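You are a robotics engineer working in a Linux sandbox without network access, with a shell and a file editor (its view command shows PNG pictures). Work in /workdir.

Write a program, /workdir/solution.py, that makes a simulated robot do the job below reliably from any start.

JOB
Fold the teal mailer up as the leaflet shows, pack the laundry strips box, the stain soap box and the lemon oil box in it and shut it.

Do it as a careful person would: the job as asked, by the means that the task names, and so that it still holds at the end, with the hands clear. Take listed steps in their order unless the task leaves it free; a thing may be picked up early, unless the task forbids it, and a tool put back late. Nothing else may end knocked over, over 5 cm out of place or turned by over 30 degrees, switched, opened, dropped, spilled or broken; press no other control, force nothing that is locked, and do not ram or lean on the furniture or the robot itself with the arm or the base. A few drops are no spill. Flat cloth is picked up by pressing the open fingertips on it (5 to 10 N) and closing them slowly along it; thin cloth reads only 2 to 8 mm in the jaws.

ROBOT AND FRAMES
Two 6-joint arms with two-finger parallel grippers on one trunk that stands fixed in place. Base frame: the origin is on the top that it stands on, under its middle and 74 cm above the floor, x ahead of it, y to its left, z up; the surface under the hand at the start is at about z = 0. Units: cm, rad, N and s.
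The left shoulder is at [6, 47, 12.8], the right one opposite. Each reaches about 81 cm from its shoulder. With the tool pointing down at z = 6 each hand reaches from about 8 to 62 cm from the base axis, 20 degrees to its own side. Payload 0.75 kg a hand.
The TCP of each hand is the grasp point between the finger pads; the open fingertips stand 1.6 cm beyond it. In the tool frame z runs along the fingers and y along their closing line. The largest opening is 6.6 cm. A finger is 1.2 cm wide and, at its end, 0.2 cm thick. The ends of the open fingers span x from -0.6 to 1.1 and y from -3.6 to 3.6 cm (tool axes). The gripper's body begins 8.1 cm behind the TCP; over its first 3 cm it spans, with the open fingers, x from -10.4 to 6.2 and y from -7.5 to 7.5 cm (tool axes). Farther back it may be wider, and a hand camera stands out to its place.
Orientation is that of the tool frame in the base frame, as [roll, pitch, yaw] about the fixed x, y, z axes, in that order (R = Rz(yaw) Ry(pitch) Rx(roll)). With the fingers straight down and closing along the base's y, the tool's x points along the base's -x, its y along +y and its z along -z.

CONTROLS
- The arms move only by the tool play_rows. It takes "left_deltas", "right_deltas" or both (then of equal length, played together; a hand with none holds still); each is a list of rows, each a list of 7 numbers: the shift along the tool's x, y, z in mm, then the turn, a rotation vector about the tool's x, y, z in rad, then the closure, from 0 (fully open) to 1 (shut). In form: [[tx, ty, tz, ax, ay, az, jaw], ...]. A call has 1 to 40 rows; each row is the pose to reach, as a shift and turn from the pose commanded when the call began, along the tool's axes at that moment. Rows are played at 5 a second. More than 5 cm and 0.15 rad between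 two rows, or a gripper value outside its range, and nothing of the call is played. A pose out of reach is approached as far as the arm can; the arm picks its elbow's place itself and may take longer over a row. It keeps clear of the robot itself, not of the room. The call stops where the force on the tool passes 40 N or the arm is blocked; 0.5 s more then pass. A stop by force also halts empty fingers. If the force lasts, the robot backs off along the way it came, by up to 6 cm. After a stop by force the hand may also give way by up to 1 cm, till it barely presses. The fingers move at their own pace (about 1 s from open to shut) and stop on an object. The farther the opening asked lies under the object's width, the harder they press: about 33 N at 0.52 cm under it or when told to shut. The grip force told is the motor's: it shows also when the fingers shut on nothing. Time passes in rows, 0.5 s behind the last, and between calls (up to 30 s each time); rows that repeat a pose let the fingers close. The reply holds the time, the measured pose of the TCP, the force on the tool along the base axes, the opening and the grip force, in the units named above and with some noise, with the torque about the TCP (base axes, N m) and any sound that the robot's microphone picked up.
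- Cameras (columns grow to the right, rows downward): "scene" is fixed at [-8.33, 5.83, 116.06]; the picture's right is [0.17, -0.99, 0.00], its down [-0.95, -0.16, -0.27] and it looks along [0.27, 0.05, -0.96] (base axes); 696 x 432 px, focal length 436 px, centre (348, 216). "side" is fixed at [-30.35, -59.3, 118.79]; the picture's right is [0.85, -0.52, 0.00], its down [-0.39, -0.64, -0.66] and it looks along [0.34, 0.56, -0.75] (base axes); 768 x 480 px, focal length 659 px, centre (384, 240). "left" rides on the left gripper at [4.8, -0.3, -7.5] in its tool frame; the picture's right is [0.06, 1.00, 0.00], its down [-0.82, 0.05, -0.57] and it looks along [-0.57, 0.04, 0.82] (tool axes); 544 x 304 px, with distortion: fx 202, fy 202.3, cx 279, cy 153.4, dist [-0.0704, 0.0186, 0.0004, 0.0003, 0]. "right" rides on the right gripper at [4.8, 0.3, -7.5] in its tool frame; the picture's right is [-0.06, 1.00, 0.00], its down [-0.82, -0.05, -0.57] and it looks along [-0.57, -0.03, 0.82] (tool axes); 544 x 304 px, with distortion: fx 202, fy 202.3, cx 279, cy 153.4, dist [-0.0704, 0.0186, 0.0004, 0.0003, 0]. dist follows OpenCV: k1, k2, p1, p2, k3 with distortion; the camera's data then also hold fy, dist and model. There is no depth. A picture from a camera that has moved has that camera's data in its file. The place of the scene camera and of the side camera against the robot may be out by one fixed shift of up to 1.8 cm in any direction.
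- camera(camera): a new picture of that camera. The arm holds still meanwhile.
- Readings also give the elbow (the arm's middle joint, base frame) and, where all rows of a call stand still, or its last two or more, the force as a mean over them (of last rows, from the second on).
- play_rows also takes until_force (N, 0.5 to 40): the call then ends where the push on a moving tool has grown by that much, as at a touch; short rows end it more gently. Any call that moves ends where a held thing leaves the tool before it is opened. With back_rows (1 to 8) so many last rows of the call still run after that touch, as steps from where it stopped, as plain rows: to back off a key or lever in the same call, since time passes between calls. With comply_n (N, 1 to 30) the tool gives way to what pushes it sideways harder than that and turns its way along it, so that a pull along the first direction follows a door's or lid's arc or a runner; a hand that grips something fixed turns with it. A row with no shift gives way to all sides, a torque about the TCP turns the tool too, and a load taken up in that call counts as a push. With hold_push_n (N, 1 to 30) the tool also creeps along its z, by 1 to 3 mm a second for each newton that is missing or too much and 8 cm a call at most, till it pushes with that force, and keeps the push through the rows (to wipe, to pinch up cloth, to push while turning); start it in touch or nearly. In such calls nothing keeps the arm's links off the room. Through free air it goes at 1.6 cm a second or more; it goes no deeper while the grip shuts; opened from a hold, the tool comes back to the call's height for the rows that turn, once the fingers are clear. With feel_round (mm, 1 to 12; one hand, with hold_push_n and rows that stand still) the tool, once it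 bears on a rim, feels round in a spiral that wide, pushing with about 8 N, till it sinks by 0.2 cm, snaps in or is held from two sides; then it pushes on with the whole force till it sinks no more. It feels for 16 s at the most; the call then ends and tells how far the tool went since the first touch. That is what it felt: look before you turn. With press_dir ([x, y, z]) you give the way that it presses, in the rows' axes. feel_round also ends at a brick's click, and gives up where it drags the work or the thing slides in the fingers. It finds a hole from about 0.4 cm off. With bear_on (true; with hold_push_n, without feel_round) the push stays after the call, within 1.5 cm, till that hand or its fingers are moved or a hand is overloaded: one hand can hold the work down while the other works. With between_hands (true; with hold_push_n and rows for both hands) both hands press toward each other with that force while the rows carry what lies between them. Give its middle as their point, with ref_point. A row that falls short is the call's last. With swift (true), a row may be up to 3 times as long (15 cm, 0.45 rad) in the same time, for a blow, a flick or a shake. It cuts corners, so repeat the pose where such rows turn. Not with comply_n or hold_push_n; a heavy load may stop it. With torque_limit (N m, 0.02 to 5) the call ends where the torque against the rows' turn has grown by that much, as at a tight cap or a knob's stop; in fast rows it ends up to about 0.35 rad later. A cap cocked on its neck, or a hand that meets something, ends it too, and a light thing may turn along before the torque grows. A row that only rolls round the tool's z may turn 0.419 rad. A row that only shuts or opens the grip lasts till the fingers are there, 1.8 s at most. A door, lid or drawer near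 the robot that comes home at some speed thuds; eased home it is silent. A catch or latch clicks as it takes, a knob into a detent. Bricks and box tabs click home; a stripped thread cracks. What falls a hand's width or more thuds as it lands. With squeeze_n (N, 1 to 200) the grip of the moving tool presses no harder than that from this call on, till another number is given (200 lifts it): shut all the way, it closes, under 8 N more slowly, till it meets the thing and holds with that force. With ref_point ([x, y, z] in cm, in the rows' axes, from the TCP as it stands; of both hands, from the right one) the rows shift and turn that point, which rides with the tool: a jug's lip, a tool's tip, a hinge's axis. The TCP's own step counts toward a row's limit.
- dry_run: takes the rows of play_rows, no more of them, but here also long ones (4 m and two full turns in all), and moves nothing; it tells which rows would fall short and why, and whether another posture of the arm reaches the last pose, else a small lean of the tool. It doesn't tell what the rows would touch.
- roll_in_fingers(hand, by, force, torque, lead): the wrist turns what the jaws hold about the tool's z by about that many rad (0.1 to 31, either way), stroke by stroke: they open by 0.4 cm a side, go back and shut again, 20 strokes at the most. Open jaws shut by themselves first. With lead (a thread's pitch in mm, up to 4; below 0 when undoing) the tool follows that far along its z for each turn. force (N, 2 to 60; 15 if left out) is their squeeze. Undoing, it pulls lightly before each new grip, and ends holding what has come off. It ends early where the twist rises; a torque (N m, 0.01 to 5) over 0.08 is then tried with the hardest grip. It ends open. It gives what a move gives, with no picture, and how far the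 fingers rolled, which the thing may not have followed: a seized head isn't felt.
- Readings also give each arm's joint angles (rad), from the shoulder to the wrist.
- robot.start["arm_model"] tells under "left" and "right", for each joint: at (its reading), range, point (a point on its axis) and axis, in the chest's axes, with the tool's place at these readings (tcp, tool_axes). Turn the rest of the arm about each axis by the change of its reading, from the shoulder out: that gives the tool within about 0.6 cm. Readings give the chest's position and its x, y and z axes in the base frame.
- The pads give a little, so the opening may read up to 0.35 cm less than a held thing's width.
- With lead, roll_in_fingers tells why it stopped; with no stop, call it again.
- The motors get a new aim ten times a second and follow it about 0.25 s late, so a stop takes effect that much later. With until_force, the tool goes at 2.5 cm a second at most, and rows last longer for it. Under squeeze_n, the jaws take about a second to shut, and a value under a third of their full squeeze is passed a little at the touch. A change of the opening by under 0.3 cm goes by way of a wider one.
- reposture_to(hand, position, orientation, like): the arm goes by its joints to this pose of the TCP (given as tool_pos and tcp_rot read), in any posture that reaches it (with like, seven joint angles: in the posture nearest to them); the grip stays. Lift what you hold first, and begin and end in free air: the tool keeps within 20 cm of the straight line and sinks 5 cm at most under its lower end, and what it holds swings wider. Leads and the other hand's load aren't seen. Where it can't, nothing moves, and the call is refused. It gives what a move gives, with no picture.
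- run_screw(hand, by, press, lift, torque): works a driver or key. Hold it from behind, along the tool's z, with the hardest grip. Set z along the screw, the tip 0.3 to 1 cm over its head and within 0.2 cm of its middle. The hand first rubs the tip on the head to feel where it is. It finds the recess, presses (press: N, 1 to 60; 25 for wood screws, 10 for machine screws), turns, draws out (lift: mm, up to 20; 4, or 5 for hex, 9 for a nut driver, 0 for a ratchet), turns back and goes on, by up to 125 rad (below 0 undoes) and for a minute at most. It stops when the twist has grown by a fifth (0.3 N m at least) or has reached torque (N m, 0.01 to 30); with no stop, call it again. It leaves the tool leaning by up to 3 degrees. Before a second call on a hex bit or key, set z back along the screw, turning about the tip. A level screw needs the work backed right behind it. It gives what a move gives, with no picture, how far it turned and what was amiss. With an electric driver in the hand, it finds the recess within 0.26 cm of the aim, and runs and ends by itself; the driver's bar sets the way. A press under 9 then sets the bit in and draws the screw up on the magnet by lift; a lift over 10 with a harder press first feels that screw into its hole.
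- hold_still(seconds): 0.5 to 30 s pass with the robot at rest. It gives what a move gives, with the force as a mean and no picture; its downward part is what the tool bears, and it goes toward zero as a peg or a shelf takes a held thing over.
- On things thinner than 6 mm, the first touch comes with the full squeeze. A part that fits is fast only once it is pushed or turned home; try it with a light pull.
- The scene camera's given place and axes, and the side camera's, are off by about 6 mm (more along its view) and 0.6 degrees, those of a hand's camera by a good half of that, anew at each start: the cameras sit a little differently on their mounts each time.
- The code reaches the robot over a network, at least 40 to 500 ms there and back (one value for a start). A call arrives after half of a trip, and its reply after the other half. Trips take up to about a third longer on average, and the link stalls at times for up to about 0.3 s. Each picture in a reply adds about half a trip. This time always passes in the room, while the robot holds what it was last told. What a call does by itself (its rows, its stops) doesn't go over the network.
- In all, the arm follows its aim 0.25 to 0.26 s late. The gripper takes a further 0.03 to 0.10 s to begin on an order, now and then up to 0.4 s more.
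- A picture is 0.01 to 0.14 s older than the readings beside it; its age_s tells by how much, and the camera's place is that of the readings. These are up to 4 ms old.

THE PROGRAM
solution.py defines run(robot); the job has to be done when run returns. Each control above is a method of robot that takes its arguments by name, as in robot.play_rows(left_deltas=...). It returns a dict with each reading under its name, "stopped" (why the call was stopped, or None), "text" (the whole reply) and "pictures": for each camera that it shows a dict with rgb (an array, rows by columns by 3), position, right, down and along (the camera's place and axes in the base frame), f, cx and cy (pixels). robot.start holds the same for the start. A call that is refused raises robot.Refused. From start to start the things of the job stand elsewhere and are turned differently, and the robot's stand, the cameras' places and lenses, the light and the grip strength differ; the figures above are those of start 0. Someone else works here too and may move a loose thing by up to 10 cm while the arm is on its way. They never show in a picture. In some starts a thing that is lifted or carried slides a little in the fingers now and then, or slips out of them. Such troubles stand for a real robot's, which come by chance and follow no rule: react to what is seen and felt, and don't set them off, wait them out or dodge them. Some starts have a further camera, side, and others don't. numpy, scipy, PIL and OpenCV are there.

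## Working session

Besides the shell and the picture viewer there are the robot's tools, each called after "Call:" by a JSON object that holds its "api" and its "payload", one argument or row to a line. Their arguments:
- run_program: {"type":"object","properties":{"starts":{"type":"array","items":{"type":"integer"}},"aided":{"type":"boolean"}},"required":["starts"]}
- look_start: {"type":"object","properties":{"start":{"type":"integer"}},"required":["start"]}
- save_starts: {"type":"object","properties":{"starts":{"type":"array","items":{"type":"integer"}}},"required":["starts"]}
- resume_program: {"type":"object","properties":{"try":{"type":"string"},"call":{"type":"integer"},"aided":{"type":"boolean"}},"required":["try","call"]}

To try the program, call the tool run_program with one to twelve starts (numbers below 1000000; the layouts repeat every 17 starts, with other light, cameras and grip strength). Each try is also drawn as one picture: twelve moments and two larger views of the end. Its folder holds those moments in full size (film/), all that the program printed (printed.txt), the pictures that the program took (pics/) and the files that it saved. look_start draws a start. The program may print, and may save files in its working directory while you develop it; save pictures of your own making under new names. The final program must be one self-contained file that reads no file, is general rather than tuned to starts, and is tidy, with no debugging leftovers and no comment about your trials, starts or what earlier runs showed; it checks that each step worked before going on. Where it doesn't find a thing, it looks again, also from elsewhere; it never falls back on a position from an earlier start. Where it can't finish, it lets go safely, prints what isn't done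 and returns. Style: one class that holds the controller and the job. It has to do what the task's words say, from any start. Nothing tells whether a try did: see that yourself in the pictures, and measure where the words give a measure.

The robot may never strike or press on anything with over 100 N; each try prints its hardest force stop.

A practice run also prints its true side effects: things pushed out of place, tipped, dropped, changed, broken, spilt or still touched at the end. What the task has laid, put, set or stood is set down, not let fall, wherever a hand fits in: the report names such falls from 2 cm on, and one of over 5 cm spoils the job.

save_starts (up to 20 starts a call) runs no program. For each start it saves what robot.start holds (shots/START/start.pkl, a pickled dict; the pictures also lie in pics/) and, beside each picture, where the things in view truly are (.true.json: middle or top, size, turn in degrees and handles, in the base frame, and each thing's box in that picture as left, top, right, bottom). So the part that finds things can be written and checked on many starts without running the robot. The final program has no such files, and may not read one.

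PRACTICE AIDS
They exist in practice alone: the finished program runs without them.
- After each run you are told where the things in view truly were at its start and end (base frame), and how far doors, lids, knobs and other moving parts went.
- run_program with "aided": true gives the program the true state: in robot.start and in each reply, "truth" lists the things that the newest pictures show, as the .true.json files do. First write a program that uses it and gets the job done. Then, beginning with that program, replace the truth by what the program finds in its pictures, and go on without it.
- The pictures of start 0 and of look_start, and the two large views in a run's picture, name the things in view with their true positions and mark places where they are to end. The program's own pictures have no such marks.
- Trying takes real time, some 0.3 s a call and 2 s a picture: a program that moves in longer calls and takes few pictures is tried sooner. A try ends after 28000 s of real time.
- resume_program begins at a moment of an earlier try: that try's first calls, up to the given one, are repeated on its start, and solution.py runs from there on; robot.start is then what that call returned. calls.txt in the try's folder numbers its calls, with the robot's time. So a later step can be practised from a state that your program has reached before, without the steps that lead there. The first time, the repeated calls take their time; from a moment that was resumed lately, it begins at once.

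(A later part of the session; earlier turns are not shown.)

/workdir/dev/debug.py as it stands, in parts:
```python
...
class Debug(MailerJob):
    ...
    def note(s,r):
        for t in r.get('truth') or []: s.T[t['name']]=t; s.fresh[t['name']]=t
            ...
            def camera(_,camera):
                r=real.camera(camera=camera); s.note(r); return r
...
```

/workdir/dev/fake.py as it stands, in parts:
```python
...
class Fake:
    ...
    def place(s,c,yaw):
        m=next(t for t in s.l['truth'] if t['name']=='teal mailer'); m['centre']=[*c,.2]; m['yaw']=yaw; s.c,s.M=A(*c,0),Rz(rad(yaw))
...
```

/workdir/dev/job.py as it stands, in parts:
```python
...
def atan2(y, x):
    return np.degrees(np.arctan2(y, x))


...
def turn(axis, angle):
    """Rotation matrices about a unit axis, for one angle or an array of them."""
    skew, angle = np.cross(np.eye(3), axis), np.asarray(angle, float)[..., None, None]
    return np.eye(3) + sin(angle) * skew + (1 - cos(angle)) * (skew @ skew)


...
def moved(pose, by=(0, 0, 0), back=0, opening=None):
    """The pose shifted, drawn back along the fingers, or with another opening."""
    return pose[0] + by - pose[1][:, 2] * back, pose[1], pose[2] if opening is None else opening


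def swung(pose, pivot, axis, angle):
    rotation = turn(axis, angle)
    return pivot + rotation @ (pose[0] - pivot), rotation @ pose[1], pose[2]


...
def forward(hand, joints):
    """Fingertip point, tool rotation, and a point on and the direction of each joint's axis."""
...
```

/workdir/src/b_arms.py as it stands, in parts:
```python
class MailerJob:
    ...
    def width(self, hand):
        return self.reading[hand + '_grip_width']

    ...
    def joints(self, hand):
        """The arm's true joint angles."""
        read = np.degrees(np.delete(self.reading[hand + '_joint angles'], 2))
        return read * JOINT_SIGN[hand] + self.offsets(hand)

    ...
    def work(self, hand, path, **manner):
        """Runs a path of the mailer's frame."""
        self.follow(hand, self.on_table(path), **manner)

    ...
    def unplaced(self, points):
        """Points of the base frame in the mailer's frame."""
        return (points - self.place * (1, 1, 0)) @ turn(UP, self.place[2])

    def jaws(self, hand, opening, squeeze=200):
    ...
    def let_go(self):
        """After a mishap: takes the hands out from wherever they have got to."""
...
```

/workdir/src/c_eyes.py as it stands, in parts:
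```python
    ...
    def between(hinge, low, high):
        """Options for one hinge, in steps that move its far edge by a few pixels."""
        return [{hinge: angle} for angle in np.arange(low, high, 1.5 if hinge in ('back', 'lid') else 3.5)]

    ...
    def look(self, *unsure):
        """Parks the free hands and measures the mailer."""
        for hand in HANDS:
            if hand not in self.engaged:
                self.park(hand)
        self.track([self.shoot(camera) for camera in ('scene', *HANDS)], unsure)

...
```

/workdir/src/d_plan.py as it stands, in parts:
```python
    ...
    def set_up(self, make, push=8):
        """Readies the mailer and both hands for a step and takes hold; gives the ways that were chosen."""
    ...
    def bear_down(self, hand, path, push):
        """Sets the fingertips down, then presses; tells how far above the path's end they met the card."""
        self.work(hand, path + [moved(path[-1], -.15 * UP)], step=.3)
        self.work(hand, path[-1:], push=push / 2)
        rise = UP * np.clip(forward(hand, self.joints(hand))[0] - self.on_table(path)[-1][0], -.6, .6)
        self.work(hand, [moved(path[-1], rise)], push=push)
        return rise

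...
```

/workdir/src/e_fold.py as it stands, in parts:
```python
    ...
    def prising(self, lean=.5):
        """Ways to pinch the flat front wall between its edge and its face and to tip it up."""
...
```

```bash
cd /workdir; cat > tmp/e1.py <<'E'
def T(tag,hand):
    r=b.robot.camera(camera=hand); b.n+=1; b.note(r); t=b.T
    R=b.reading; P,Rm=forward(hand,b.joints(hand))[:2]; M=turn(UP,b.place[2]); y=(M.T@Rm)[:,1]; y=y*np.sign(y[1])
    b.log(tag,'F',t['teal mailer front wall']['now'],'v %.2f'%b.unplaced(vec(*t['teal mailer']['centre']))[1],'tip',b.unplaced(P)[1:],'lean %.1f'%atan2(y[2],y[1]),'f',np.round(vec(*R[hand+'_force'])@M),'w',R[hand+'_grip_width'],'g',R[hand+'_gripper_force'])
    return r['pictures'][hand]['rgb'][70:170,170:380,::-1]
rows=[]
for lean,sq,push in((2.2,8,12),(2.2,20,12),(1.5,8,12),(2.9,8,12),(2.2,8,6)):
    (hand,(_,near,down,arc),*_),=b.set_up(lambda: b.prising(lean)); b.log('--',lean,sq,push)
    b.work(hand,near,step=2); rise=b.bear_down(hand,down,push); ims=[T('down',hand)]
    p=moved(down[0],rise); b.jaws(hand,5.0,squeeze=sq); ims.append(T('shut',hand)); w=b.width(hand)
    pivot=vec(0,p[0][1]+6.9-w/2-.2,MID)
    for a in (1.5,3,6,9):
        b.work(hand,[moved(swung(p,pivot,U,-a),opening=5.0)],push=push); ims.append(T(f'a{a}',hand))
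    b.work(hand,[moved(p,.2*UP,opening=5.0)]); b.jaws(hand,WIDE); b.let_go(); b.look(b.between('front',0,50)); rows.append(np.hstack(ims))
cv2.imwrite('x.png',np.vstack(rows))
E
echo '{"load":"/workdir/runs/054_start2/cp01.pkl","exp":"/workdir/tmp/e1.py"}' > dev/cfg.json
```

```text
(no output)
```

Call:
{"api": "resume_program", "payload": {
  "try": "054_start2",
  "call": 78,
  "aided": true
}}

```text
start 2: the program ran to its end; ended at 213 s after 143 calls; force stops 0; side effects: none; picture: runs/055_start2/film.png
truly, at the start (base frame, cm): teal mailer middle [10.8, 20.3, 0.2], turned -111.0 degrees; laundry strips box middle [27.7, -22.1, 1.7], turned -76.0 degrees; teal mailer inside top [11.2, 20.2, 0.3], turned -111.0 degrees; stain soap box middle [18.9, -24.3, 1.8], turned -76.0 degrees; lemon oil box middle [10.7, -26.4, 1.8], turned -76.0 degrees; teal mailer tuck flap middle [38.0, 9.8, 0.2], turned to -0.0 degrees (shut 90.0, open 0.0); teal mailer lid middle [29.2, 13.2, 0.2], turned to -0.0 degrees (shut 90.0, open 0.0); teal mailer right lid wing middle [25.0, 2.1, 0.2], turned to 0.0 degrees (shut 90.0, open 0.0); teal mailer left lid wing middle [33.6, 24.2, 0.2], turned to 0.0 degrees (shut 90.0, open 0.0); teal mailer back wall middle [20.1, 16.7, 0.2], turned to -0.0 degrees (shut 90.0, open 0.0); small black board middle [19.2, -24.3, 0.5], turned -76.0 degrees; teal mailer right back ear middle [15.3, 4.8, 0.2], turned to 0.0 degrees (shut 90.0, open 0.0); teal mailer left back ear middle [24.6, 28.8, 0.2], turned to 0.0 degrees (shut 90.0, open 0.0); teal mailer right outer wall middle [5.8, 7.4, 0.2], turned to 0.0 degrees (shut 90.0, open 0.0); teal mailer left outer wall middle [15.9, 33.3, 0.2], turned to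 0.0 degrees (shut 90.0, open 0.0); teal mailer right wall top middle [4.4, 3.8, 0.2], turned to 0.0 degrees (shut 90.0, open 0.0)
truly, at the end (base frame, cm): teal mailer middle [23.0, 19.9, 0.2], turned -108.0 degrees; laundry strips box middle [27.7, -22.1, 1.7], turned -76.0 degrees; teal mailer inside top [23.4, 19.8, 0.3], turned -108.0 degrees; stain soap box middle [18.9, -24.3, 1.8], turned -76.0 degrees; lemon oil box middle [10.7, -26.4, 1.8], turned -76.0 degrees; teal mailer right outer wall middle [18.7, 6.7, 0.2], turned to 0.0 degrees (shut 90.0, open 0.0); teal mailer right wall top middle [17.5, 3.0, 0.2], turned to -0.0 degrees (shut 90.0, open 0.0); teal mailer right inner wall middle [16.3, -0.6, 0.2], turned to -0.0 degrees (shut 90.0, open 0.0); teal mailer right back ear middle [28.3, 4.6, 0.2], turned to 0.0 degrees (shut 90.0, open 0.0); teal mailer right front ear middle [9.7, 10.7, 0.2], turned to 0.1 degrees (shut 90.0, open 0.0); teal mailer front wall middle [13.6, 23.0, 0.2], turned to 0.0 degrees (shut 90.0, open 0.0); teal mailer back wall middle [32.5, 16.8, 0.2], turned to -0.0 degrees (shut 90.0, open 0.0); teal mailer left front ear middle [17.7, 35.2, 0.2], turned to 0.0 degrees (shut 90.0, open 0.0); teal mailer right lid wing middle [38.1, 2.4, 0.2], turned to 0.0 degrees (shut 90.0, open 0.0); teal mailer left outer wall middle [27.4, 33.1, 0.2], turned to 0.0 degrees (shut 90.0, open 0.0); teal mailer left wall top middle [28.6, 36.8, 0.2], turned to -0.0 degrees (shut 90.0, open 0.0)
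truly, parts that move: teal mailer tuck flap turns from 90 (shut) to 0 (open) degrees: -0 at the start, -0 to -0 on the way, 0 at the end; teal mailer lid turns from 90 (shut) to 0 (open) degrees: -0 at the start, -0 to -0 on the way, -0 at the end; teal mailer right lid wing turns from 90 (shut) to 0 (open) degrees: 0 at the start, 0 to 0 on the way, 0 at the end; teal mailer left lid wing turns from 90 (shut) to 0 (open) degrees: 0 at the start, 0 to 0 on the way, 0 at the end; teal mailer back wall turns from 90 (shut) to 0 (open) degrees: -0 at the start, -0.1 to -0 on the way, -0 at the end; teal mailer right back ear turns from 90 (shut) to 0 (open) degrees: 0 at the start, 0 to 0 on the way, 0 at the end; teal mailer left back ear turns from 90 (shut) to 0 (open) degrees: 0 at the start, 0 to 0 on the way, 0 at the end; teal mailer right outer wall turns from 90 (shut) to 0 (open) degrees: 0 at the start, 0 to 0.2 on the way, 0 at the end
```

```bash
cd /workdir; d=$(ls -d runs/* | tail -1); grep -v glance $d/log.txt; cp $d/x.png tmp/a.png
```

```text
81 look 22.8,19.9,-109 off 0.5,-0.2,-0 
81   plan stay c1.0 left#4/8 m2.1 r1.6
85 -- 2.2 8 12
90 down F 0.0 v 0.49 tip [-10.58   0.22] lean 2.4 f [ 4.  2. 10.] w 6.61 g 0.0
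92 shut F 0.0 v 0.36 tip [-10.48   0.25] lean 2.6 f [2. 1. 9.] w 6.09 g 8.6
94 a1.5 F 1.6 v 0.36 tip [-10.49   0.33] lean 0.9 f [-2. -1. 13.] w 6.08 g 8.1
96 a3 F 2.7 v 0.36 tip [-10.55   0.36] lean -0.3 f [-5. -3. 14.] w 6.08 g 8.3
98 a6 F 6.0 v 0.36 tip [-10.52   0.63] lean -3.5 f [-5. -5. 15.] w 6.08 g 8.1
100 a9 F 8.9 v 0.36 tip [-10.49   0.84] lean -6.5 f [-4. -3. 15.] w 6.08 g 7.9
109 look 23.1,19.9,-109 off 0.5,-0.3,-0 
109   plan stay c1.0 left#5/8 m2.1 r1.6
113 -- 2.2 20 12
118 down F 0.0 v 0.49 tip [-10.67   0.18] lean 2.3 f [-1. -1. 17.] w 6.54 g 0.1
120 shut F 0.0 v 0.36 tip [-10.53   0.24] lean 2.5 f [-3. -1. 18.] w 5.85 g 18.5
122 a1.5 F 1.7 v 0.36 tip [-10.54   0.32] lean 0.8 f [-6. -4. 17.] w 5.85 g 18.6
124 a3 F 3.1 v 0.36 tip [-10.52   0.44] lean -0.6 f [-5. -4. 14.] w 5.85 g 18.9
126 a6 F 5.9 v 0.36 tip [-10.52   0.65] lean -3.5 f [-6. -4. 16.] w 5.85 g 18.3
128 a9 F 9.0 v 0.36 tip [-10.49   0.81] lean -6.5 f [-7. -5. 16.] w 5.86 g 18.1
137 look 23.1,19.9,-108 off 0.5,-0.3,-1 
137   plan stay c1.0 left#5/8 m2.0 r1.7
141 -- 1.5 8 12
146 down F 0.0 v 0.60 tip [-10.63   0.28] lean 1.7 f [ 2. -0.  6.] w 6.6 g 0.0
148 shut F 0.0 v 0.38 tip [-10.49   0.28] lean 1.8 f [2. 1. 9.] w 5.99 g 6.7
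150 a1.5 F 0.0 v 0.38 tip [-10.5    0.32] lean 0.4 f [-3. -1. 13.] w 5.99 g 7.0
152 a3 F 0.0 v 0.25 tip [-10.28   0.43] lean -1.4 f [-1.  2.  6.] w 5.26 g 1.5
154 a6 F 0.0 v 0.15 tip [-10.31   0.54] lean -4.5 f [-2.  1.  8.] w 5.02 g 0.5
156 a9 F 0.0 v 0.12 tip [-10.32   0.69] lean -7.2 f [-1.  1.  6.] w 5.05 g 0.7
165 look 22.7,20.1,-108 off 0.5,-0.2,-1 
165   plan stay c0.9 left#5/8 m2.1 r1.4
169 -- 2.9 8 12
174 down F 0.0 v 0.57 tip [-10.64   0.22] lean 2.9 f [ 1.  1. 15.] w 6.61 g 0.0
176 shut F 0.0 v 0.29 tip [-10.89   0.16] lean 2.8 f [ 0. -2. 16.] w 5.38 g 8.7
178 a1.5 F 1.4 v 0.29 tip [-10.87   0.29] lean 1.4 f [-6. -6. 18.] w 5.38 g 9.6
180 a3 F 2.8 v 0.38 tip [-10.87   0.46] lean -0.1 f [-4. -6. 15.] w 5.38 g 8.5
182 a6 F 5.9 v 0.38 tip [-10.85   0.65] lean -3.1 f [-5. -5. 15.] w 5.38 g 9.2
184 a9 F 8.9 v 0.38 tip [-10.8    0.85] lean -6.3 f [-6. -6. 18.] w 5.38 g 8.3
193 look 22.8,20.0,-108 off 0.4,-0.2,-0 
193   plan stay c0.9 left#5/8 m2.1 r1.5
197 -- 2.2 8 6
202 down F 0.0 v 0.50 tip [-10.66   0.27] lean 2.1 f [2. 1. 4.] w 6.63 g 0.0
204 shut F 0.0 v 0.37 tip [-10.67   0.22] lean 2.2 f [ 2. -0.  4.] w 5.77 g 5.1
206 a1.5 F 1.5 v 0.37 tip [-10.67   0.29] lean 0.7 f [-2. -2.  6.] w 5.77 g 5.1
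208 a3 F 3.0 v 0.37 tip [-10.59   0.45] lean -0.9 f [-4. -2.  8.] w 5.76 g 9.3
210 a6 F 1.0 v 0.37 tip [-10.57   0.65] lean -3.6 f [-5. -3. 11.] w 5.76 g 9.2
212 a9 F 0.0 v 0.37 tip [-10.58   0.68] lean -6.7 f [-2. -4.  5.] w 5.26 g 0.1
221 look 22.6,20.1,-108 off 0.4,-0.2,-0 
221 cpu 8
```

View /workdir/tmp/a.png

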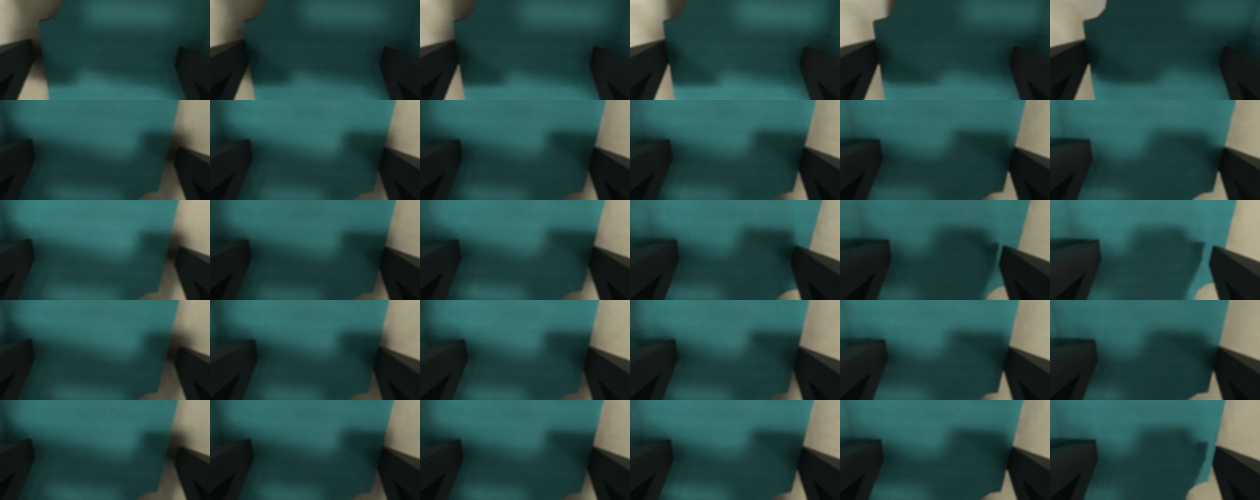

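```bash
cd /workdir; ls; wc -l src/*.py; cat build.sh; cat dev/cfg.json; cat src/a_base.py
```

```text
build.sh
dev
pics
runs
shots
solution.py
src
start0
tmp
  343 src/a_base.py
  238 src/b_arms.py
  374 src/c_eyes.py
  233 src/d_plan.py
  297 src/e_fold.py
  144 src/f_pack.py
 1629 total
#!/bin/bash
cd /workdir; cat src/[a-f]_*.py > dev/job.py; python3 -m py_compile dev/job.py
{"load":"/workdir/runs/054_start2/cp01.pkl","exp":"/workdir/tmp/e1.py"}
"""Folds the teal mailer as its leaflet shows, packs the three boxes in it and shuts it.

Lengths are in cm and angles in degrees. The mailer's own frame starts at the middle of its base,
with u to its right, v toward the lid and z up; its place on the table is (x, y, yaw). A pose is
(point between the fingertips, tool rotation, jaw opening), and a path is a list of poses.
"""
import re
from collections import namedtuple
from functools import partial
from itertools import product

import cv2
import numpy as np
from scipy import ndimage
from scipy.spatial import cKDTree
from scipy.spatial.distance import cdist
from scipy.spatial.transform import Rotation

U, V, UP = np.eye(3)


# ---------------------------------------------------------------------------------------- geometry

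def vec(*values):
    return np.array(values, float)


def sin(angle):
    return np.sin(np.radians(angle))


def cos(angle):
    return np.cos(np.radians(angle))


def atan2(y, x):
    return np.degrees(np.arctan2(y, x))


def wrap(angle):
    return (angle + 180) % 360 - 180


def length(vectors):
    return np.linalg.norm(vectors, axis=-1)


def unit(vectors):
    return vectors / (length(vectors)[..., None] + 1e-12)


def dot(first, second):
    return (first * second).sum(-1)


def apply(rotation, vectors):
    return (rotation @ vectors[..., None])[..., 0]


def turn(axis, angle):
    """Rotation matrices about a unit axis, for one angle or an array of them."""
    skew, angle = np.cross(np.eye(3), axis), np.asarray(angle, float)[..., None, None]
    return np.eye(3) + sin(angle) * skew + (1 - cos(angle)) * (skew @ skew)


def slope(azimuth, elevation):
    """Unit vector toward the given azimuth and elevation."""
    return vec(cos(azimuth) * cos(elevation), sin(azimuth) * cos(elevation), sin(elevation))


def tool(fingers, x):
    """Tool rotation with z along `fingers` and the camera's side as near to `x` as can be."""
    z = unit(fingers)
    x = unit(x - z * (x @ z))
    return np.column_stack([x, np.cross(z, x), z])


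def moved(pose, by=(0, 0, 0), back=0, opening=None):
    """The pose shifted, drawn back along the fingers, or with another opening."""
    return pose[0] + by - pose[1][:, 2] * back, pose[1], pose[2] if opening is None else opening


def swung(pose, pivot, axis, angle):
    rotation = turn(axis, angle)
    return pivot + rotation @ (pose[0] - pivot), rotation @ pose[1], pose[2]


def dense(path, step=2.0, step_turn=5.0):
    """Points, rotations and openings along a path, at most the given steps apart."""
    rows = [path[0]]
    for (p0, r0, w0), (p1, r1, w1) in zip(path, path[1:]):
        change = Rotation.from_matrix(r0.T @ r1).as_rotvec(degrees=True)
        count = max(1, int(np.ceil(max(length(p1 - p0) / step, length(change) / step_turn) - 1e-6)))
        rows += [(p0 + (p1 - p0) * t, r0 @ turn(unit(change), length(change) * t), w0 + (w1 - w0) * t)
                 for t in np.arange(1, count + 1) / count]
    return tuple(np.array(column, float) for column in zip(*rows))


def placed(points, place):
    """Points (n, 3) of the mailer's frame in the base frame, for one place or an array of them."""
    return points @ np.swapaxes(turn(UP, place[..., 2]), -1, -2) + (place * (1, 1, 0))[..., None, :]


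# ---------------------------------------------------------------------------------------- the arms

HANDS = ('left', 'right')
OTHER = {'left': 'right', 'right': 'left'}
SHOULDER = {'left': vec(6, 47, 12.8), 'right': vec(6, -47, 12.8)}
JOINT_SIGN = {'left': vec(-1, 1, 1, -1, 1, -1), 'right': np.ones(6)}
UPPER_ARM, FOREARM, WRIST_TO_TIP, TCP_TO_TIP, ELBOW_OFFSET = 30.585, 30.0, 21.6, 1.6, 11.23
JOINT_LOW = vec(-172, -100, 30, -171, -102, -171)
JOINT_HIGH = vec(172, 67, 158, 171, 123, 171)
WIDE = 6.6
CAMERA_AT = vec(4.8, 0, -9.1)
SIGHT = vec(-sin(20), 0, cos(20))

# How far a joint stays behind its command, in degrees: by friction, and per N m of weight or push.
FRICTION = vec(.14, .11, .13, .2, .29, .17)
FRICTION_PER_WEIGHT = vec(0, .10, .11, .2, 0, .3)
SAG_PER_WEIGHT = vec(0, .15, .14, .57, .48, .72)
GIVE_PER_PUSH = vec(.19, .19, .19, .57, .57, .72)

# Spheres (x, y, z from the fingertips, radius) round one finger and round the rest of the hand.
FINGER = vec((0, .1, -.4, .5), (0, .5, -1.8, .8), (0, .7, -3.3, 1.1), (0, 1, -5, 1.4), (0, 1.2, -7, 1.7))
BODY = vec((-9, 0, -13.4, 3), (-5, 0, -14.1, 1.8), (5.4, 0, -9.8, 1.2), (-1, 0, -13.1, 3.3),
           (-1, 0, -17.6, 3.3), (0, 0, -21.6, 3.6),
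           *((x, y, -10.2, 1.4) for x in (-.8, 1.8) for y in (-6.6, -4.6, -2.6, 2.6, 4.6, 6.6)))
HAND_RADII = np.r_[np.repeat(FINGER[:, 3], 2), BODY[:, 3]]
ARM_RADII = np.r_[HAND_RADII, np.full(5, 3.8)]

# Spread of the errors that are measured anew at each start: for each arm its joint offsets and its
# camera's shift and turn, then the shift and turn of the scene camera.
ERROR_SPREAD = np.r_[np.tile((1.5, 1, 1, 2, 2.5, 2, .3, .3, .6, .4, .4, .4), 2), 1.2, 1.2, 1.5, .7, .7, .7]
ERRORS_OF = {'left': slice(0, 12), 'right': slice(12, 24), 'scene': slice(24, 30)}


def forward(hand, joints):
    """Fingertip point, tool rotation, and a point on and the direction of each joint's axis."""
    q = np.moveaxis(joints, -1, 0)
    plane = turn(UP, q[0])
    fore = plane @ turn(V, q[1] + q[2])
    roll = fore @ turn(UP, q[3])
    rotation = roll @ turn(V, q[4]) @ turn(UP, q[5])
    elbow = SHOULDER[hand] + UPPER_ARM * (plane @ turn(V, q[1] + ELBOW_OFFSET))[..., 2]
    wrist = elbow + FOREARM * fore[..., 2]
    shoulder = np.broadcast_to(SHOULDER[hand], elbow.shape)
    pivots = np.stack([shoulder, shoulder, elbow, wrist, wrist, wrist], -2)
    axes = np.stack([plane[..., 2], plane[..., 1], plane[..., 1], fore[..., 2], roll[..., 1],
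                     rotation[..., 2]], -2)
    return wrist + WRIST_TO_TIP * rotation[..., 2], rotation, pivots, axes


def inverse(hand, points, rotations):
    """Joint angles (2, ..., n, 6) along paths of n poses for both wrist postures, and their slack.

    The slack is the distance in degrees from the nearest joint limit or awkward posture.
    """
    wrist = points - WRIST_TO_TIP * rotations[..., 2] - SHOULDER[hand]
    radius = length(wrist[..., :2])
    stretch = (dot(wrist, wrist) - UPPER_ARM ** 2 - FOREARM ** 2) / (2 * UPPER_ARM * FOREARM)
    bend = np.degrees(np.arccos(np.clip(stretch, -1, 1)))
    lean = atan2(radius, wrist[..., 2]) - atan2(FOREARM * sin(bend), UPPER_ARM + FOREARM * cos(bend))
    heading = atan2(wrist[..., 1], wrist[..., 0])
    rest = turn(V, -lean - bend) @ turn(UP, -heading) @ rotations
    pitch = np.degrees(np.arccos(np.clip(rest[..., 2, 2], -1, 1)))
    joints = np.stack([heading, lean - ELBOW_OFFSET, bend + ELBOW_OFFSET,
                       atan2(rest[..., 1, 2], rest[..., 0, 2]), pitch,
                       atan2(rest[..., 2, 1], -rest[..., 2, 0])], -1)
    flipped = wrap(joints * (1, 1, 1, 1, -1, 1) + (0, 0, 0, 180, 0, 180))
    joints = np.unwrap(np.stack([joints, flipped]), period=360, axis=-2)
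    slack = np.minimum(joints - JOINT_LOW, JOINT_HIGH - joints).min(-1)
    awkward = np.minimum(np.minimum(pitch - 14, 2 * (radius - 17)), 200 * (1 - stretch))
    return joints, np.minimum(slack, awkward)


def hand_spheres(points, rotations, openings):
    """Centres of the spheres of HAND_RADII, from the fingertips back."""
    mirror = np.tile(vec((1, 1, 1), (1, -1, 1)), (len(FINGER), 1))
    half = np.asarray(openings, float)[..., None, None] / 2
    fingers = (np.repeat(FINGER[:, :3], 2, axis=0) + half * V) * mirror
    back = np.swapaxes(rotations, -1, -2)
    return points[..., None, :] + np.concatenate([fingers @ back, BODY[:, :3] @ back], -2)


def arm_spheres(hand, joints, opening):
    """Centres of the spheres of ARM_RADII: the hand's, then the forearm's."""
    tip, rotation, pivots, _ = forward(hand, joints)
    elbow, wrist = pivots[..., 2:3, :], pivots[..., 3:4, :]
    forearm = wrist + (elbow - wrist) * np.linspace(.2, 1, 5)[:, None]
    return np.concatenate([hand_spheres(tip, rotation, opening), forearm], -2)


def gap_between(first, second, radii):
    """Least gap between two stacks of sphere centres that have the same radii."""
    gaps = cdist(first.reshape(-1, 3), second.reshape(-1, 3)).reshape(-1, len(radii), second.size // 3)
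    return (gaps - radii[:, None] - np.resize(radii, second.size // 3)).min()


# -------------------------------------------------------------------------------------- the mailer

MID = 0.15                       # half the card's thickness
HALF_U, HALF_V = 10.33, 6.4      # half the base
WALL, WALL_TOP, INNER_WALL, FRONT_WALL = 7.09, 0.67, 6.7, 6.9
LID_HINGE, TUCK_HINGE, WING_HINGE, EAR_HINGE = 13.5, 25.97, 9.2, 10.0
SIDES = (1, -1)                  # right, left


def blank_panels():
    """Each panel of the flat blank: its parent, a point on its hinge, the hinge's axis, its outline."""
    def both(half):
        return half + [(-u, v) for u, v in half[::-1]]

    def mirrored(outline, across, along=1):
        return [(across * u, along * v) for u, v in outline][::across * along]

    ear = [(10, 6.75), (15.4, 6.75), (15.75, 7.1), (15.75, 11.7), (13.45, 12.95), (10, 13.2)]
    wing = [(9.2, 13.9), (10.6, 14.35), (11.45, 14.8), (12.7, 15.8), (13.8, 17.1), (14.7, 18.4),
            (15.2, 19.2), (15.2, 23.2), (9.2, 25.3)]
    panels = {
        'base': (None, (0, 0), U, both([(10.33, -6.4), (10.33, 6.4)])),
        'front': ('base', (0, -HALF_V), -U,
                  both([(.01, -12.3), (.7, -12.6), (1, -13.3), (10, -13.3), (10, -6.4)])),
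        'back': ('base', (0, HALF_V), U, both([(10, 6.4), (10, 13.5)])),
        'lid': ('back', (0, LID_HINGE), U, both([(9.2, 13.5), (9.2, 25.97)])),
        'tuck': ('lid', (0, TUCK_HINGE), U,
                 both([(8.65, 25.97), (8.65, 30.4), (8.4, 31.4), (7.7, 32.1), (6.65, 32.4)])),
    }
    for side in SIDES:
        for name, parent, hinge, outline in (
                ('outer', 'base', 10.33, [(10.33, -6.45), (17.42, -6.45), (17.42, 6.45), (10.33, 6.45)]),
                ('top', ('outer', side), 17.42, [(17.42, -6.1), (18.09, -6.1), (18.09, 6.1), (17.42, 6.1)]),
                ('inner', ('top', side), 18.09, [(18.09, -6.05), (24.8, -5.75), (24.8, 5.75), (18.09, 6.05)]),
                ('front ear', 'front', EAR_HINGE, mirrored(ear, 1, -1)),
                ('back ear', 'back', EAR_HINGE, ear),
                ('wing', 'lid', WING_HINGE, wing)):
            panels[name, side] = (parent, (side * hinge, 0), -side * V, mirrored(outline, side))
    return {name: (parent, vec(*pivot, MID), axis, np.c_[outline, np.full(len(outline), MID)])
            for name, (parent, pivot, axis, outline) in panels.items()}


PANELS = blank_panels()
NAMES = list(PANELS)
HINGES = NAMES[1:]
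PANEL_MAP = np.full((700, 700), -1, np.int32)
for _number, _panel in enumerate(PANELS.values()):
    cv2.fillPoly(PANEL_MAP, [np.int32((_panel[3][:, :2] + 35) * 160 - 8)], _number, shift=4)


def panel_at(points):
    """Number of the panel that covers each point of the flat blank, or -1."""
    cells = np.clip((points[..., :2] + 35) * 10, 0, 699).astype(int)
    return PANEL_MAP[cells[..., 1], cells[..., 0]]


def blank_samples():
    """Points along all edges with their outward normals and panels, and points all over the faces."""
    edges = []
    for number, (_, _, _, outline) in enumerate(PANELS.values()):
        for start, end in zip(outline, np.roll(outline, -1, axis=0)):
            count = max(1, int(length(end - start) / .8))
            normal = np.cross(unit(end - start), UP)
            edges += [(start + (end - start) * (k + .5) / count, normal, number) for k in range(count)]
    faces = vec(*product(np.arange(-24.5, 25, 1.4), np.arange(-12.7, 33, 1.4), [MID]))
    return *(np.array(column) for column in zip(*edges)), faces[panel_at(faces) >= 0]


EDGE, EDGE_NORMAL, EDGE_PANEL, FACE = blank_samples()
EDGE_IS_CUT = panel_at(EDGE + .17 * EDGE_NORMAL) < 0
FACE_PANEL = panel_at(FACE)
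CARD, CARD_PANEL = np.r_[EDGE, FACE], np.r_[EDGE_PANEL, FACE_PANEL]


def panel_frames(angles):
    """Rotation and shift of each panel from the flat blank to the mailer with these hinge angles."""
    frames = {'base': (np.eye(3), np.zeros(3))}
    for name in HINGES:
        parent, pivot, axis, _ = PANELS[name]
        (rotation, shift), fold = frames[parent], turn(axis, angles[name])
        frames[name] = rotation @ fold, shift + rotation @ (pivot - fold @ pivot)
    return tuple(np.array(column) for column in zip(*frames.values()))


def folded(frames, points, panels):
    return apply(frames[0][panels], points) + frames[1][panels]


def card_distance(frames, eye, points):
    """How far from the eye the ray to each point first meets the card; infinite where it doesn't."""
    rotations, shifts = frames
    eyes = apply(np.swapaxes(rotations, 1, 2), eye - shifts)[:, None]
    rays = unit(points - eye) @ rotations
    distance = (MID - eyes[..., 2]) / (rays[..., 2] + 1e-9)
    met = panel_at(eyes + rays * distance[..., None]) == np.arange(len(NAMES))[:, None]
    return np.where(met & (distance > 0), distance, np.inf).min(0)


# A wall is worked in the upright plane across its hinge, in (inward, up) coordinates.

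def along(angle):
    """Direction of a wall that is raised by this angle."""
    return vec(-cos(angle), sin(angle))


def outside(angle):
    """Normal of the outer face of a wall that is raised by this angle."""
    return vec(-sin(angle), -cos(angle))


def on_wall(angle, radius, offset=0.):
    return vec(0, MID) + radius * along(angle) + offset * outside(angle)


def on_inner_wall(outer, top, rolled, radius):
    """Point on the inner side wall, which is `rolled` against the outer one by way of the wall top."""
    return on_wall(outer, WALL) + WALL_TOP * along(outer + top) + radius * along(outer + rolled)


def section(origin, inward, flip):
    """Maker of poses in the plane across a hinge; `flip` tells which way the camera faces."""
    axis = np.cross(UP, inward)

    def pose(point, elevation, opening=0., finger=0, slant=0):
        """`point` lies between the fingers, or at the tip of the outer (1) or inner (-1) one."""
        point = point - finger * outside(elevation) * opening / 2
        rotation = turn(axis, elevation - 90) @ tool(axis * sin(slant) - UP * cos(slant), flip * axis)
        return origin + inward * point[0] + UP * point[1], rotation, opening
    return pose


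# ------------------------------------------------------------------------ the boxes and the room

# Size of each box, where its middle goes across the mailer, and how it leans as it is set down.
BOXES = {'laundry strips': (vec(10, 5.4, 1.6), 5.2, 14),
         'stain soap': (vec(7.8, 4.8, 1.7), -5.5, -14),
         'lemon oil': (vec(8.2, 3.6, 1.7), -0.3, 0)}
BOX_V = 0.5
BOARD_TOP = 0.9

CELL, ROOM_CORNER, ROOM_CELLS = 1.25, vec(-65, -80, 0), (116, 129, 34)
FEET = vec((0, 0, 5.5), (6, 47, 10), (6, -47, 10))      # x, y and radius of what the robot stands on

# One way for a hand to do its part of a step, in the mailer's frame.
Way = namedtuple('Way', 'hand stages poses spheres margin dislike')
```

```bash
cd /workdir; cat src/b_arms.py
```

```text
class MailerJob:
    """Controller and job.

    A step that is interrupted or doesn't take is let go of, looked at and tried again
    (InterruptedError); one that can't be done ends the job (RuntimeError).
    """

    def __init__(self, robot):
        self.robot, self.reading = robot, robot.start
        self.random = np.random.default_rng(0)
        self.errors = np.zeros(len(ERROR_SPREAD))
        self.certainty = np.diag(ERROR_SPREAD ** -2.)
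        self.aim = {hand: self.joints(hand) for hand in HANDS}
        self.opening = {hand: self.width(hand) for hand in HANDS}
        self.last_way = {hand: np.zeros(6) for hand in HANDS}
        self.sent = {}               # TCP pose last commanded
        self.watching = {}           # place of the mailer that a parked hand looks at
        self.engaged = []            # hands that are at or in the work
        self.clicked = False
        self.place = np.zeros(3)
        self.angle = dict.fromkeys(HINGES, 0.)
        self.latched = []            # sides whose wall is finished
        self.boxes = {}              # name: x, y, yaw, height of the top
        self.packed = {}             # name: u, v, yaw in the mailer
        self.survey_views = []
        self.room = None             # distance from everything else on the table
        self.stations = None         # places of the mailer to choose from
        self.ahead = 1               # whether the table lies ahead of the robot or behind it
        self.hand_at = None          # the hand on each side of the mailer

    # ------------------------------------------------------------------------------- moving an arm

    def call(self, control, **arguments):
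        self.reading = getattr(self.robot, control)(**arguments)
        self.clicked |= 'click' in str(self.reading.get('heard'))
        short = any('out of reach' in key for key in self.reading)
        return self.reading.get('stopped') or ('a pose was out of reach' if short else None)

    def width(self, hand):
        return self.reading[hand + '_grip_width']

    def offsets(self, hand):
        return self.errors[ERRORS_OF[hand]][:6]

    def joints(self, hand):
        """The arm's true joint angles."""
        read = np.degrees(np.delete(self.reading[hand + '_joint angles'], 2))
        return read * JOINT_SIGN[hand] + self.offsets(hand)

    def pose(self, hand):
        """The pose that the hand was last sent to."""
        return *forward(hand, self.aim[hand])[:2], self.opening[hand]

    def command(self, hand, joints, push=0):
        """TCP poses to send so that the soft arm truly passes these joint angles, pushing down."""
        tip, rotation, pivots, axes = forward(hand, joints)

        def torque(point, force):
            return dot(axes, np.cross(point[:, None] - pivots, -UP)) * force / 100

        weight = (torque(pivots[:, 1:3].mean(1), 7.8) * (1, 1, 0, 0, 0, 0)
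                  + torque(pivots[:, 2:4].mean(1), 6.9) * (1, 1, 1, 0, 0, 0)
                  + torque(tip + rotation @ vec(-.8, 0, -13.6), 8.8))
        ways = []
        for row in joints:
            self.last_way[hand] = np.clip(self.last_way[hand] + (row - self.aim[hand]) / .17, -1, 1)
            self.aim[hand] = row
            ways.append(self.last_way[hand])
        tip, rotation, _, _ = forward(hand, (
            joints - self.offsets(hand) - SAG_PER_WEIGHT * weight + GIVE_PER_PUSH * torque(tip, push)
            + ways * (FRICTION + FRICTION_PER_WEIGHT * abs(weight))))
        return tip - TCP_TO_TIP * rotation[..., 2], rotation

    def reposture(self, hand, joints, splits=2):
        """Moves straight in joint space, in halves where the robot won't do it at once."""
        start = self.aim[hand]
        (point,), (rotation,) = self.command(hand, joints[None])
        try:
            stopped = self.call('reposture_to', hand=hand, position=point.tolist(),
                                orientation=Rotation.from_matrix(rotation).as_euler('xyz').tolist(),
                                like=np.insert(np.radians(joints * JOINT_SIGN[hand]), 2, 0).tolist())
        except self.robot.Refused as refusal:
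            self.aim[hand] = start
            if not splits:
                raise InterruptedError(str(refusal)) from refusal
            half = (start + joints) / 2
            half[4] = np.copysign(max(abs(half[4]), 18), half[4])
            self.reposture(hand, half, splits - 1)
            self.reposture(hand, joints, splits - 1)
            return
        self.sent[hand] = point, rotation
        if stopped:
            self.aim[hand] = self.joints(hand)
            raise InterruptedError(stopped)

    def follow(self, hand, path, push=0, step=1.5, fragile=False):
        """Runs a path of the base frame, pressing down with `push` newtons where it touches.

        Card that slips from the fingers is no reason to stop, unless the load is `fragile`.
        """
        self.watching.pop(hand, None)
        points, rotations, openings = (part[1:] for part in dense([self.pose(hand)] + path, step, 4.5))
        joints = min(inverse(hand, points, rotations)[0], key=lambda way: length(way[0] - self.aim[hand]))
        commands = zip(*self.command(hand, joints, push), np.c_[openings, np.arange(len(joints))])
        commands = dense([(*self.sent[hand], vec(self.opening[hand], 0)), *commands], 4.5, 8)
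        for first in range(1, len(commands[0]), 40):
            (origin, axes), (shifts, turns, jaws) = self.sent[hand], (part[first:first + 40] for part in commands)
            deltas = np.c_[(shifts - origin) @ axes * 10, Rotation.from_matrix(axes.T @ turns).as_rotvec(),
                           np.clip(1 - jaws[:, 0] / WIDE, 0, 1)]
            stopped = self.call('play_rows', **{hand + '_deltas': deltas.tolist()})
            self.sent[hand], self.opening[hand] = (shifts[-1], turns[-1]), jaws[-1, 0]
            if stopped:
                row = re.search(r'row (\d+)', stopped)
                self.opening[hand], reached = jaws[min(int(row.group(1)), len(jaws)) - 1 if row else -1]
                if fragile or 'left the tool' not in stopped or OTHER[hand] + ' hand' in stopped:
                    raise InterruptedError(stopped)
                self.reposture(hand, self.joints(hand))
                self.follow(hand, list(zip(points, rotations, openings))[int(reached):], push, step)
                return

    def work(self, hand, path, **manner):
        """Runs a path of the mailer's frame."""
        self.follow(hand, self.on_table(path), **manner)

    def on_table(self, path, place=None):
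        place = self.place if place is None else place
        return [(placed(point[None], place)[0], turn(UP, place[2]) @ rotation, opening)
                for point, rotation, opening in path]

    def unplaced(self, points):
        """Points of the base frame in the mailer's frame."""
        return (points - self.place * (1, 1, 0)) @ turn(UP, self.place[2])

    def jaws(self, hand, opening, squeeze=200):
        row = [0.] * 6 + [float(np.clip(1 - opening / WIDE, 0, 1))]
        stopped = self.call('play_rows', **{hand + '_deltas': [row, row]}, squeeze_n=squeeze)
        self.opening[hand] = min(opening, WIDE)
        if stopped and 'left the tool' not in stopped:
            raise InterruptedError(stopped)
        if stopped:
            self.reposture(hand, self.aim[hand])

    def withdraw(self, hand, distance=8):
        """Stops pressing, lets go of whatever is in the jaws and draws the fingers out."""
        if self.width(hand) > self.opening[hand] + .1:
            self.follow(hand, [self.pose(hand)])
            self.jaws(hand, self.width(hand) + 3)
        pose = moved(self.pose(hand), .5 * UP)
        self.follow(hand, [pose, moved(pose, back=distance)], step=2.5)
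        self.engaged.remove(hand)

    def let_go(self):
        """After a mishap: takes the hands out from wherever they have got to."""
        for hand in self.engaged[::-1]:
            for _ in range(3):
                try:
                    self.reposture(hand, self.joints(hand))
                    self.withdraw(hand)
                    break
                except InterruptedError as snag:
                    print(f'The {hand} hand met something on its way out: {snag}')
        self.engaged = []
        self.watching = {}

    # ------------------------------------------------------------------------- keeping out of harm

    def card(self, angles=None, without=()):
        """Points all over the mailer in its own frame, optionally with other hinge angles."""
        points = folded(panel_frames({**self.angle, **(angles or {})}), CARD, CARD_PANEL)
        return points[~np.isin(CARD_PANEL, [NAMES.index(name) for name in without])]

    def room_at(self, points):
        cells = np.clip(np.rint((points - ROOM_CORNER) / CELL).astype(int), 0, np.subtract(ROOM_CELLS, 1))
        return self.room[cells[..., 0], cells[..., 1], cells[..., 2]]

    def clearance(self, hand, opening, coming=()):
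        """Function that tells how far the arm at given joint angles stays from all it could hit.

        `coming` holds the other arm's spheres at poses that it is about to take.
        """
        card = cKDTree(placed(self.card(), self.place))
        other = np.concatenate([arm_spheres(OTHER[hand], self.aim[OTHER[hand]], self.opening[OTHER[hand]]),
                                *coming[::len(coming) // 14 + 1]])

        def gap(joints):
            centres = arm_spheres(hand, joints, opening)
            apart = (cdist(centres.reshape(-1, 3), other) - np.resize(ARM_RADII, len(other))).min(-1)
            apart = apart.reshape(centres.shape[:-1]) - 1
            room = self.room_at(centres)
            room[..., -3:] = np.inf                      # the elbow is always over the arm's own foot
            nearest = np.minimum.reduce([card.query(centres)[0] - .3, apart, room, centres[..., 2] - 1])
            return (nearest - ARM_RADII).min(-1)
        return gap

    def transit(self, hand, goal, opening=None, margin=2.5):
        """Takes the arm through free air to the given joint angles."""
        start, opening = self.aim[hand], self.opening[hand] if opening is None else opening
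        gap = self.clearance(hand, max(opening, self.opening[hand], self.width(hand)))

        def safety(way):
            joints = np.concatenate([np.linspace(a, b, int(abs(b - a).max() / 5) + 8)
                                     for a, b in zip(way, way[1:])])
            gaps, travel = gap(joints), np.r_[0, np.cumsum(length(np.diff(forward(hand, joints)[0], axis=0)))]
            from_ends = np.minimum(gaps[0] + .25 * travel, gaps[-1] + .25 * (travel[-1] - travel)) - .4
            return (gaps - np.minimum(from_ends, margin)).min()

        def detour(point, spread):
            via = point + spread * (self.random.normal(0, (12, 10, 12, 12, 12, 20)) - (0, 14, 0, 0, 0, 0))
            via[4] = np.copysign(max(abs(via[4]), 18), via[4])
            return np.clip(via, JOINT_LOW + 5, JOINT_HIGH - 5)

        best = safety([start, goal]), [start, goal]
        for spread in np.linspace(.4, 2, 150):
            if best[0] >= 0:
                break
            shares = ([.5], [.15], [.85], [0, 1], [.1, .5, .9])[self.random.integers(5)]
            way = [start, *(detour(start + (goal - start) * share, spread) for share in shares), goal]
            if inverse(hand, *forward(hand, np.array(way[1:-1]))[:2])[1].max(0).min() > -5:
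                best = max(best, (safety(way), way), key=lambda option: option[0])
        self.watching.pop(hand, None)
        for joints in best[1][1:]:
            self.reposture(hand, joints)
        if abs(opening - self.opening[hand]) > .05:
            self.jaws(hand, opening)
        return best[0]

    def posture(self, hand, path):
        """Joint angles along a path of the base frame, in the better wrist posture, and their slack."""
        joints, slack = inverse(hand, *dense(path)[:2])
        slack = slack.min(-1)
        better = np.argmax(np.minimum(slack, 15) - .005 * length(joints[:, 0] - self.aim[hand]))
        return joints[better], slack[better]

    def approach(self, hand, path):
        """Brings the hand to the first pose of a path, in a posture from which it can run it all."""
        self.transit(hand, self.posture(hand, path)[0][0], path[0][2])
```

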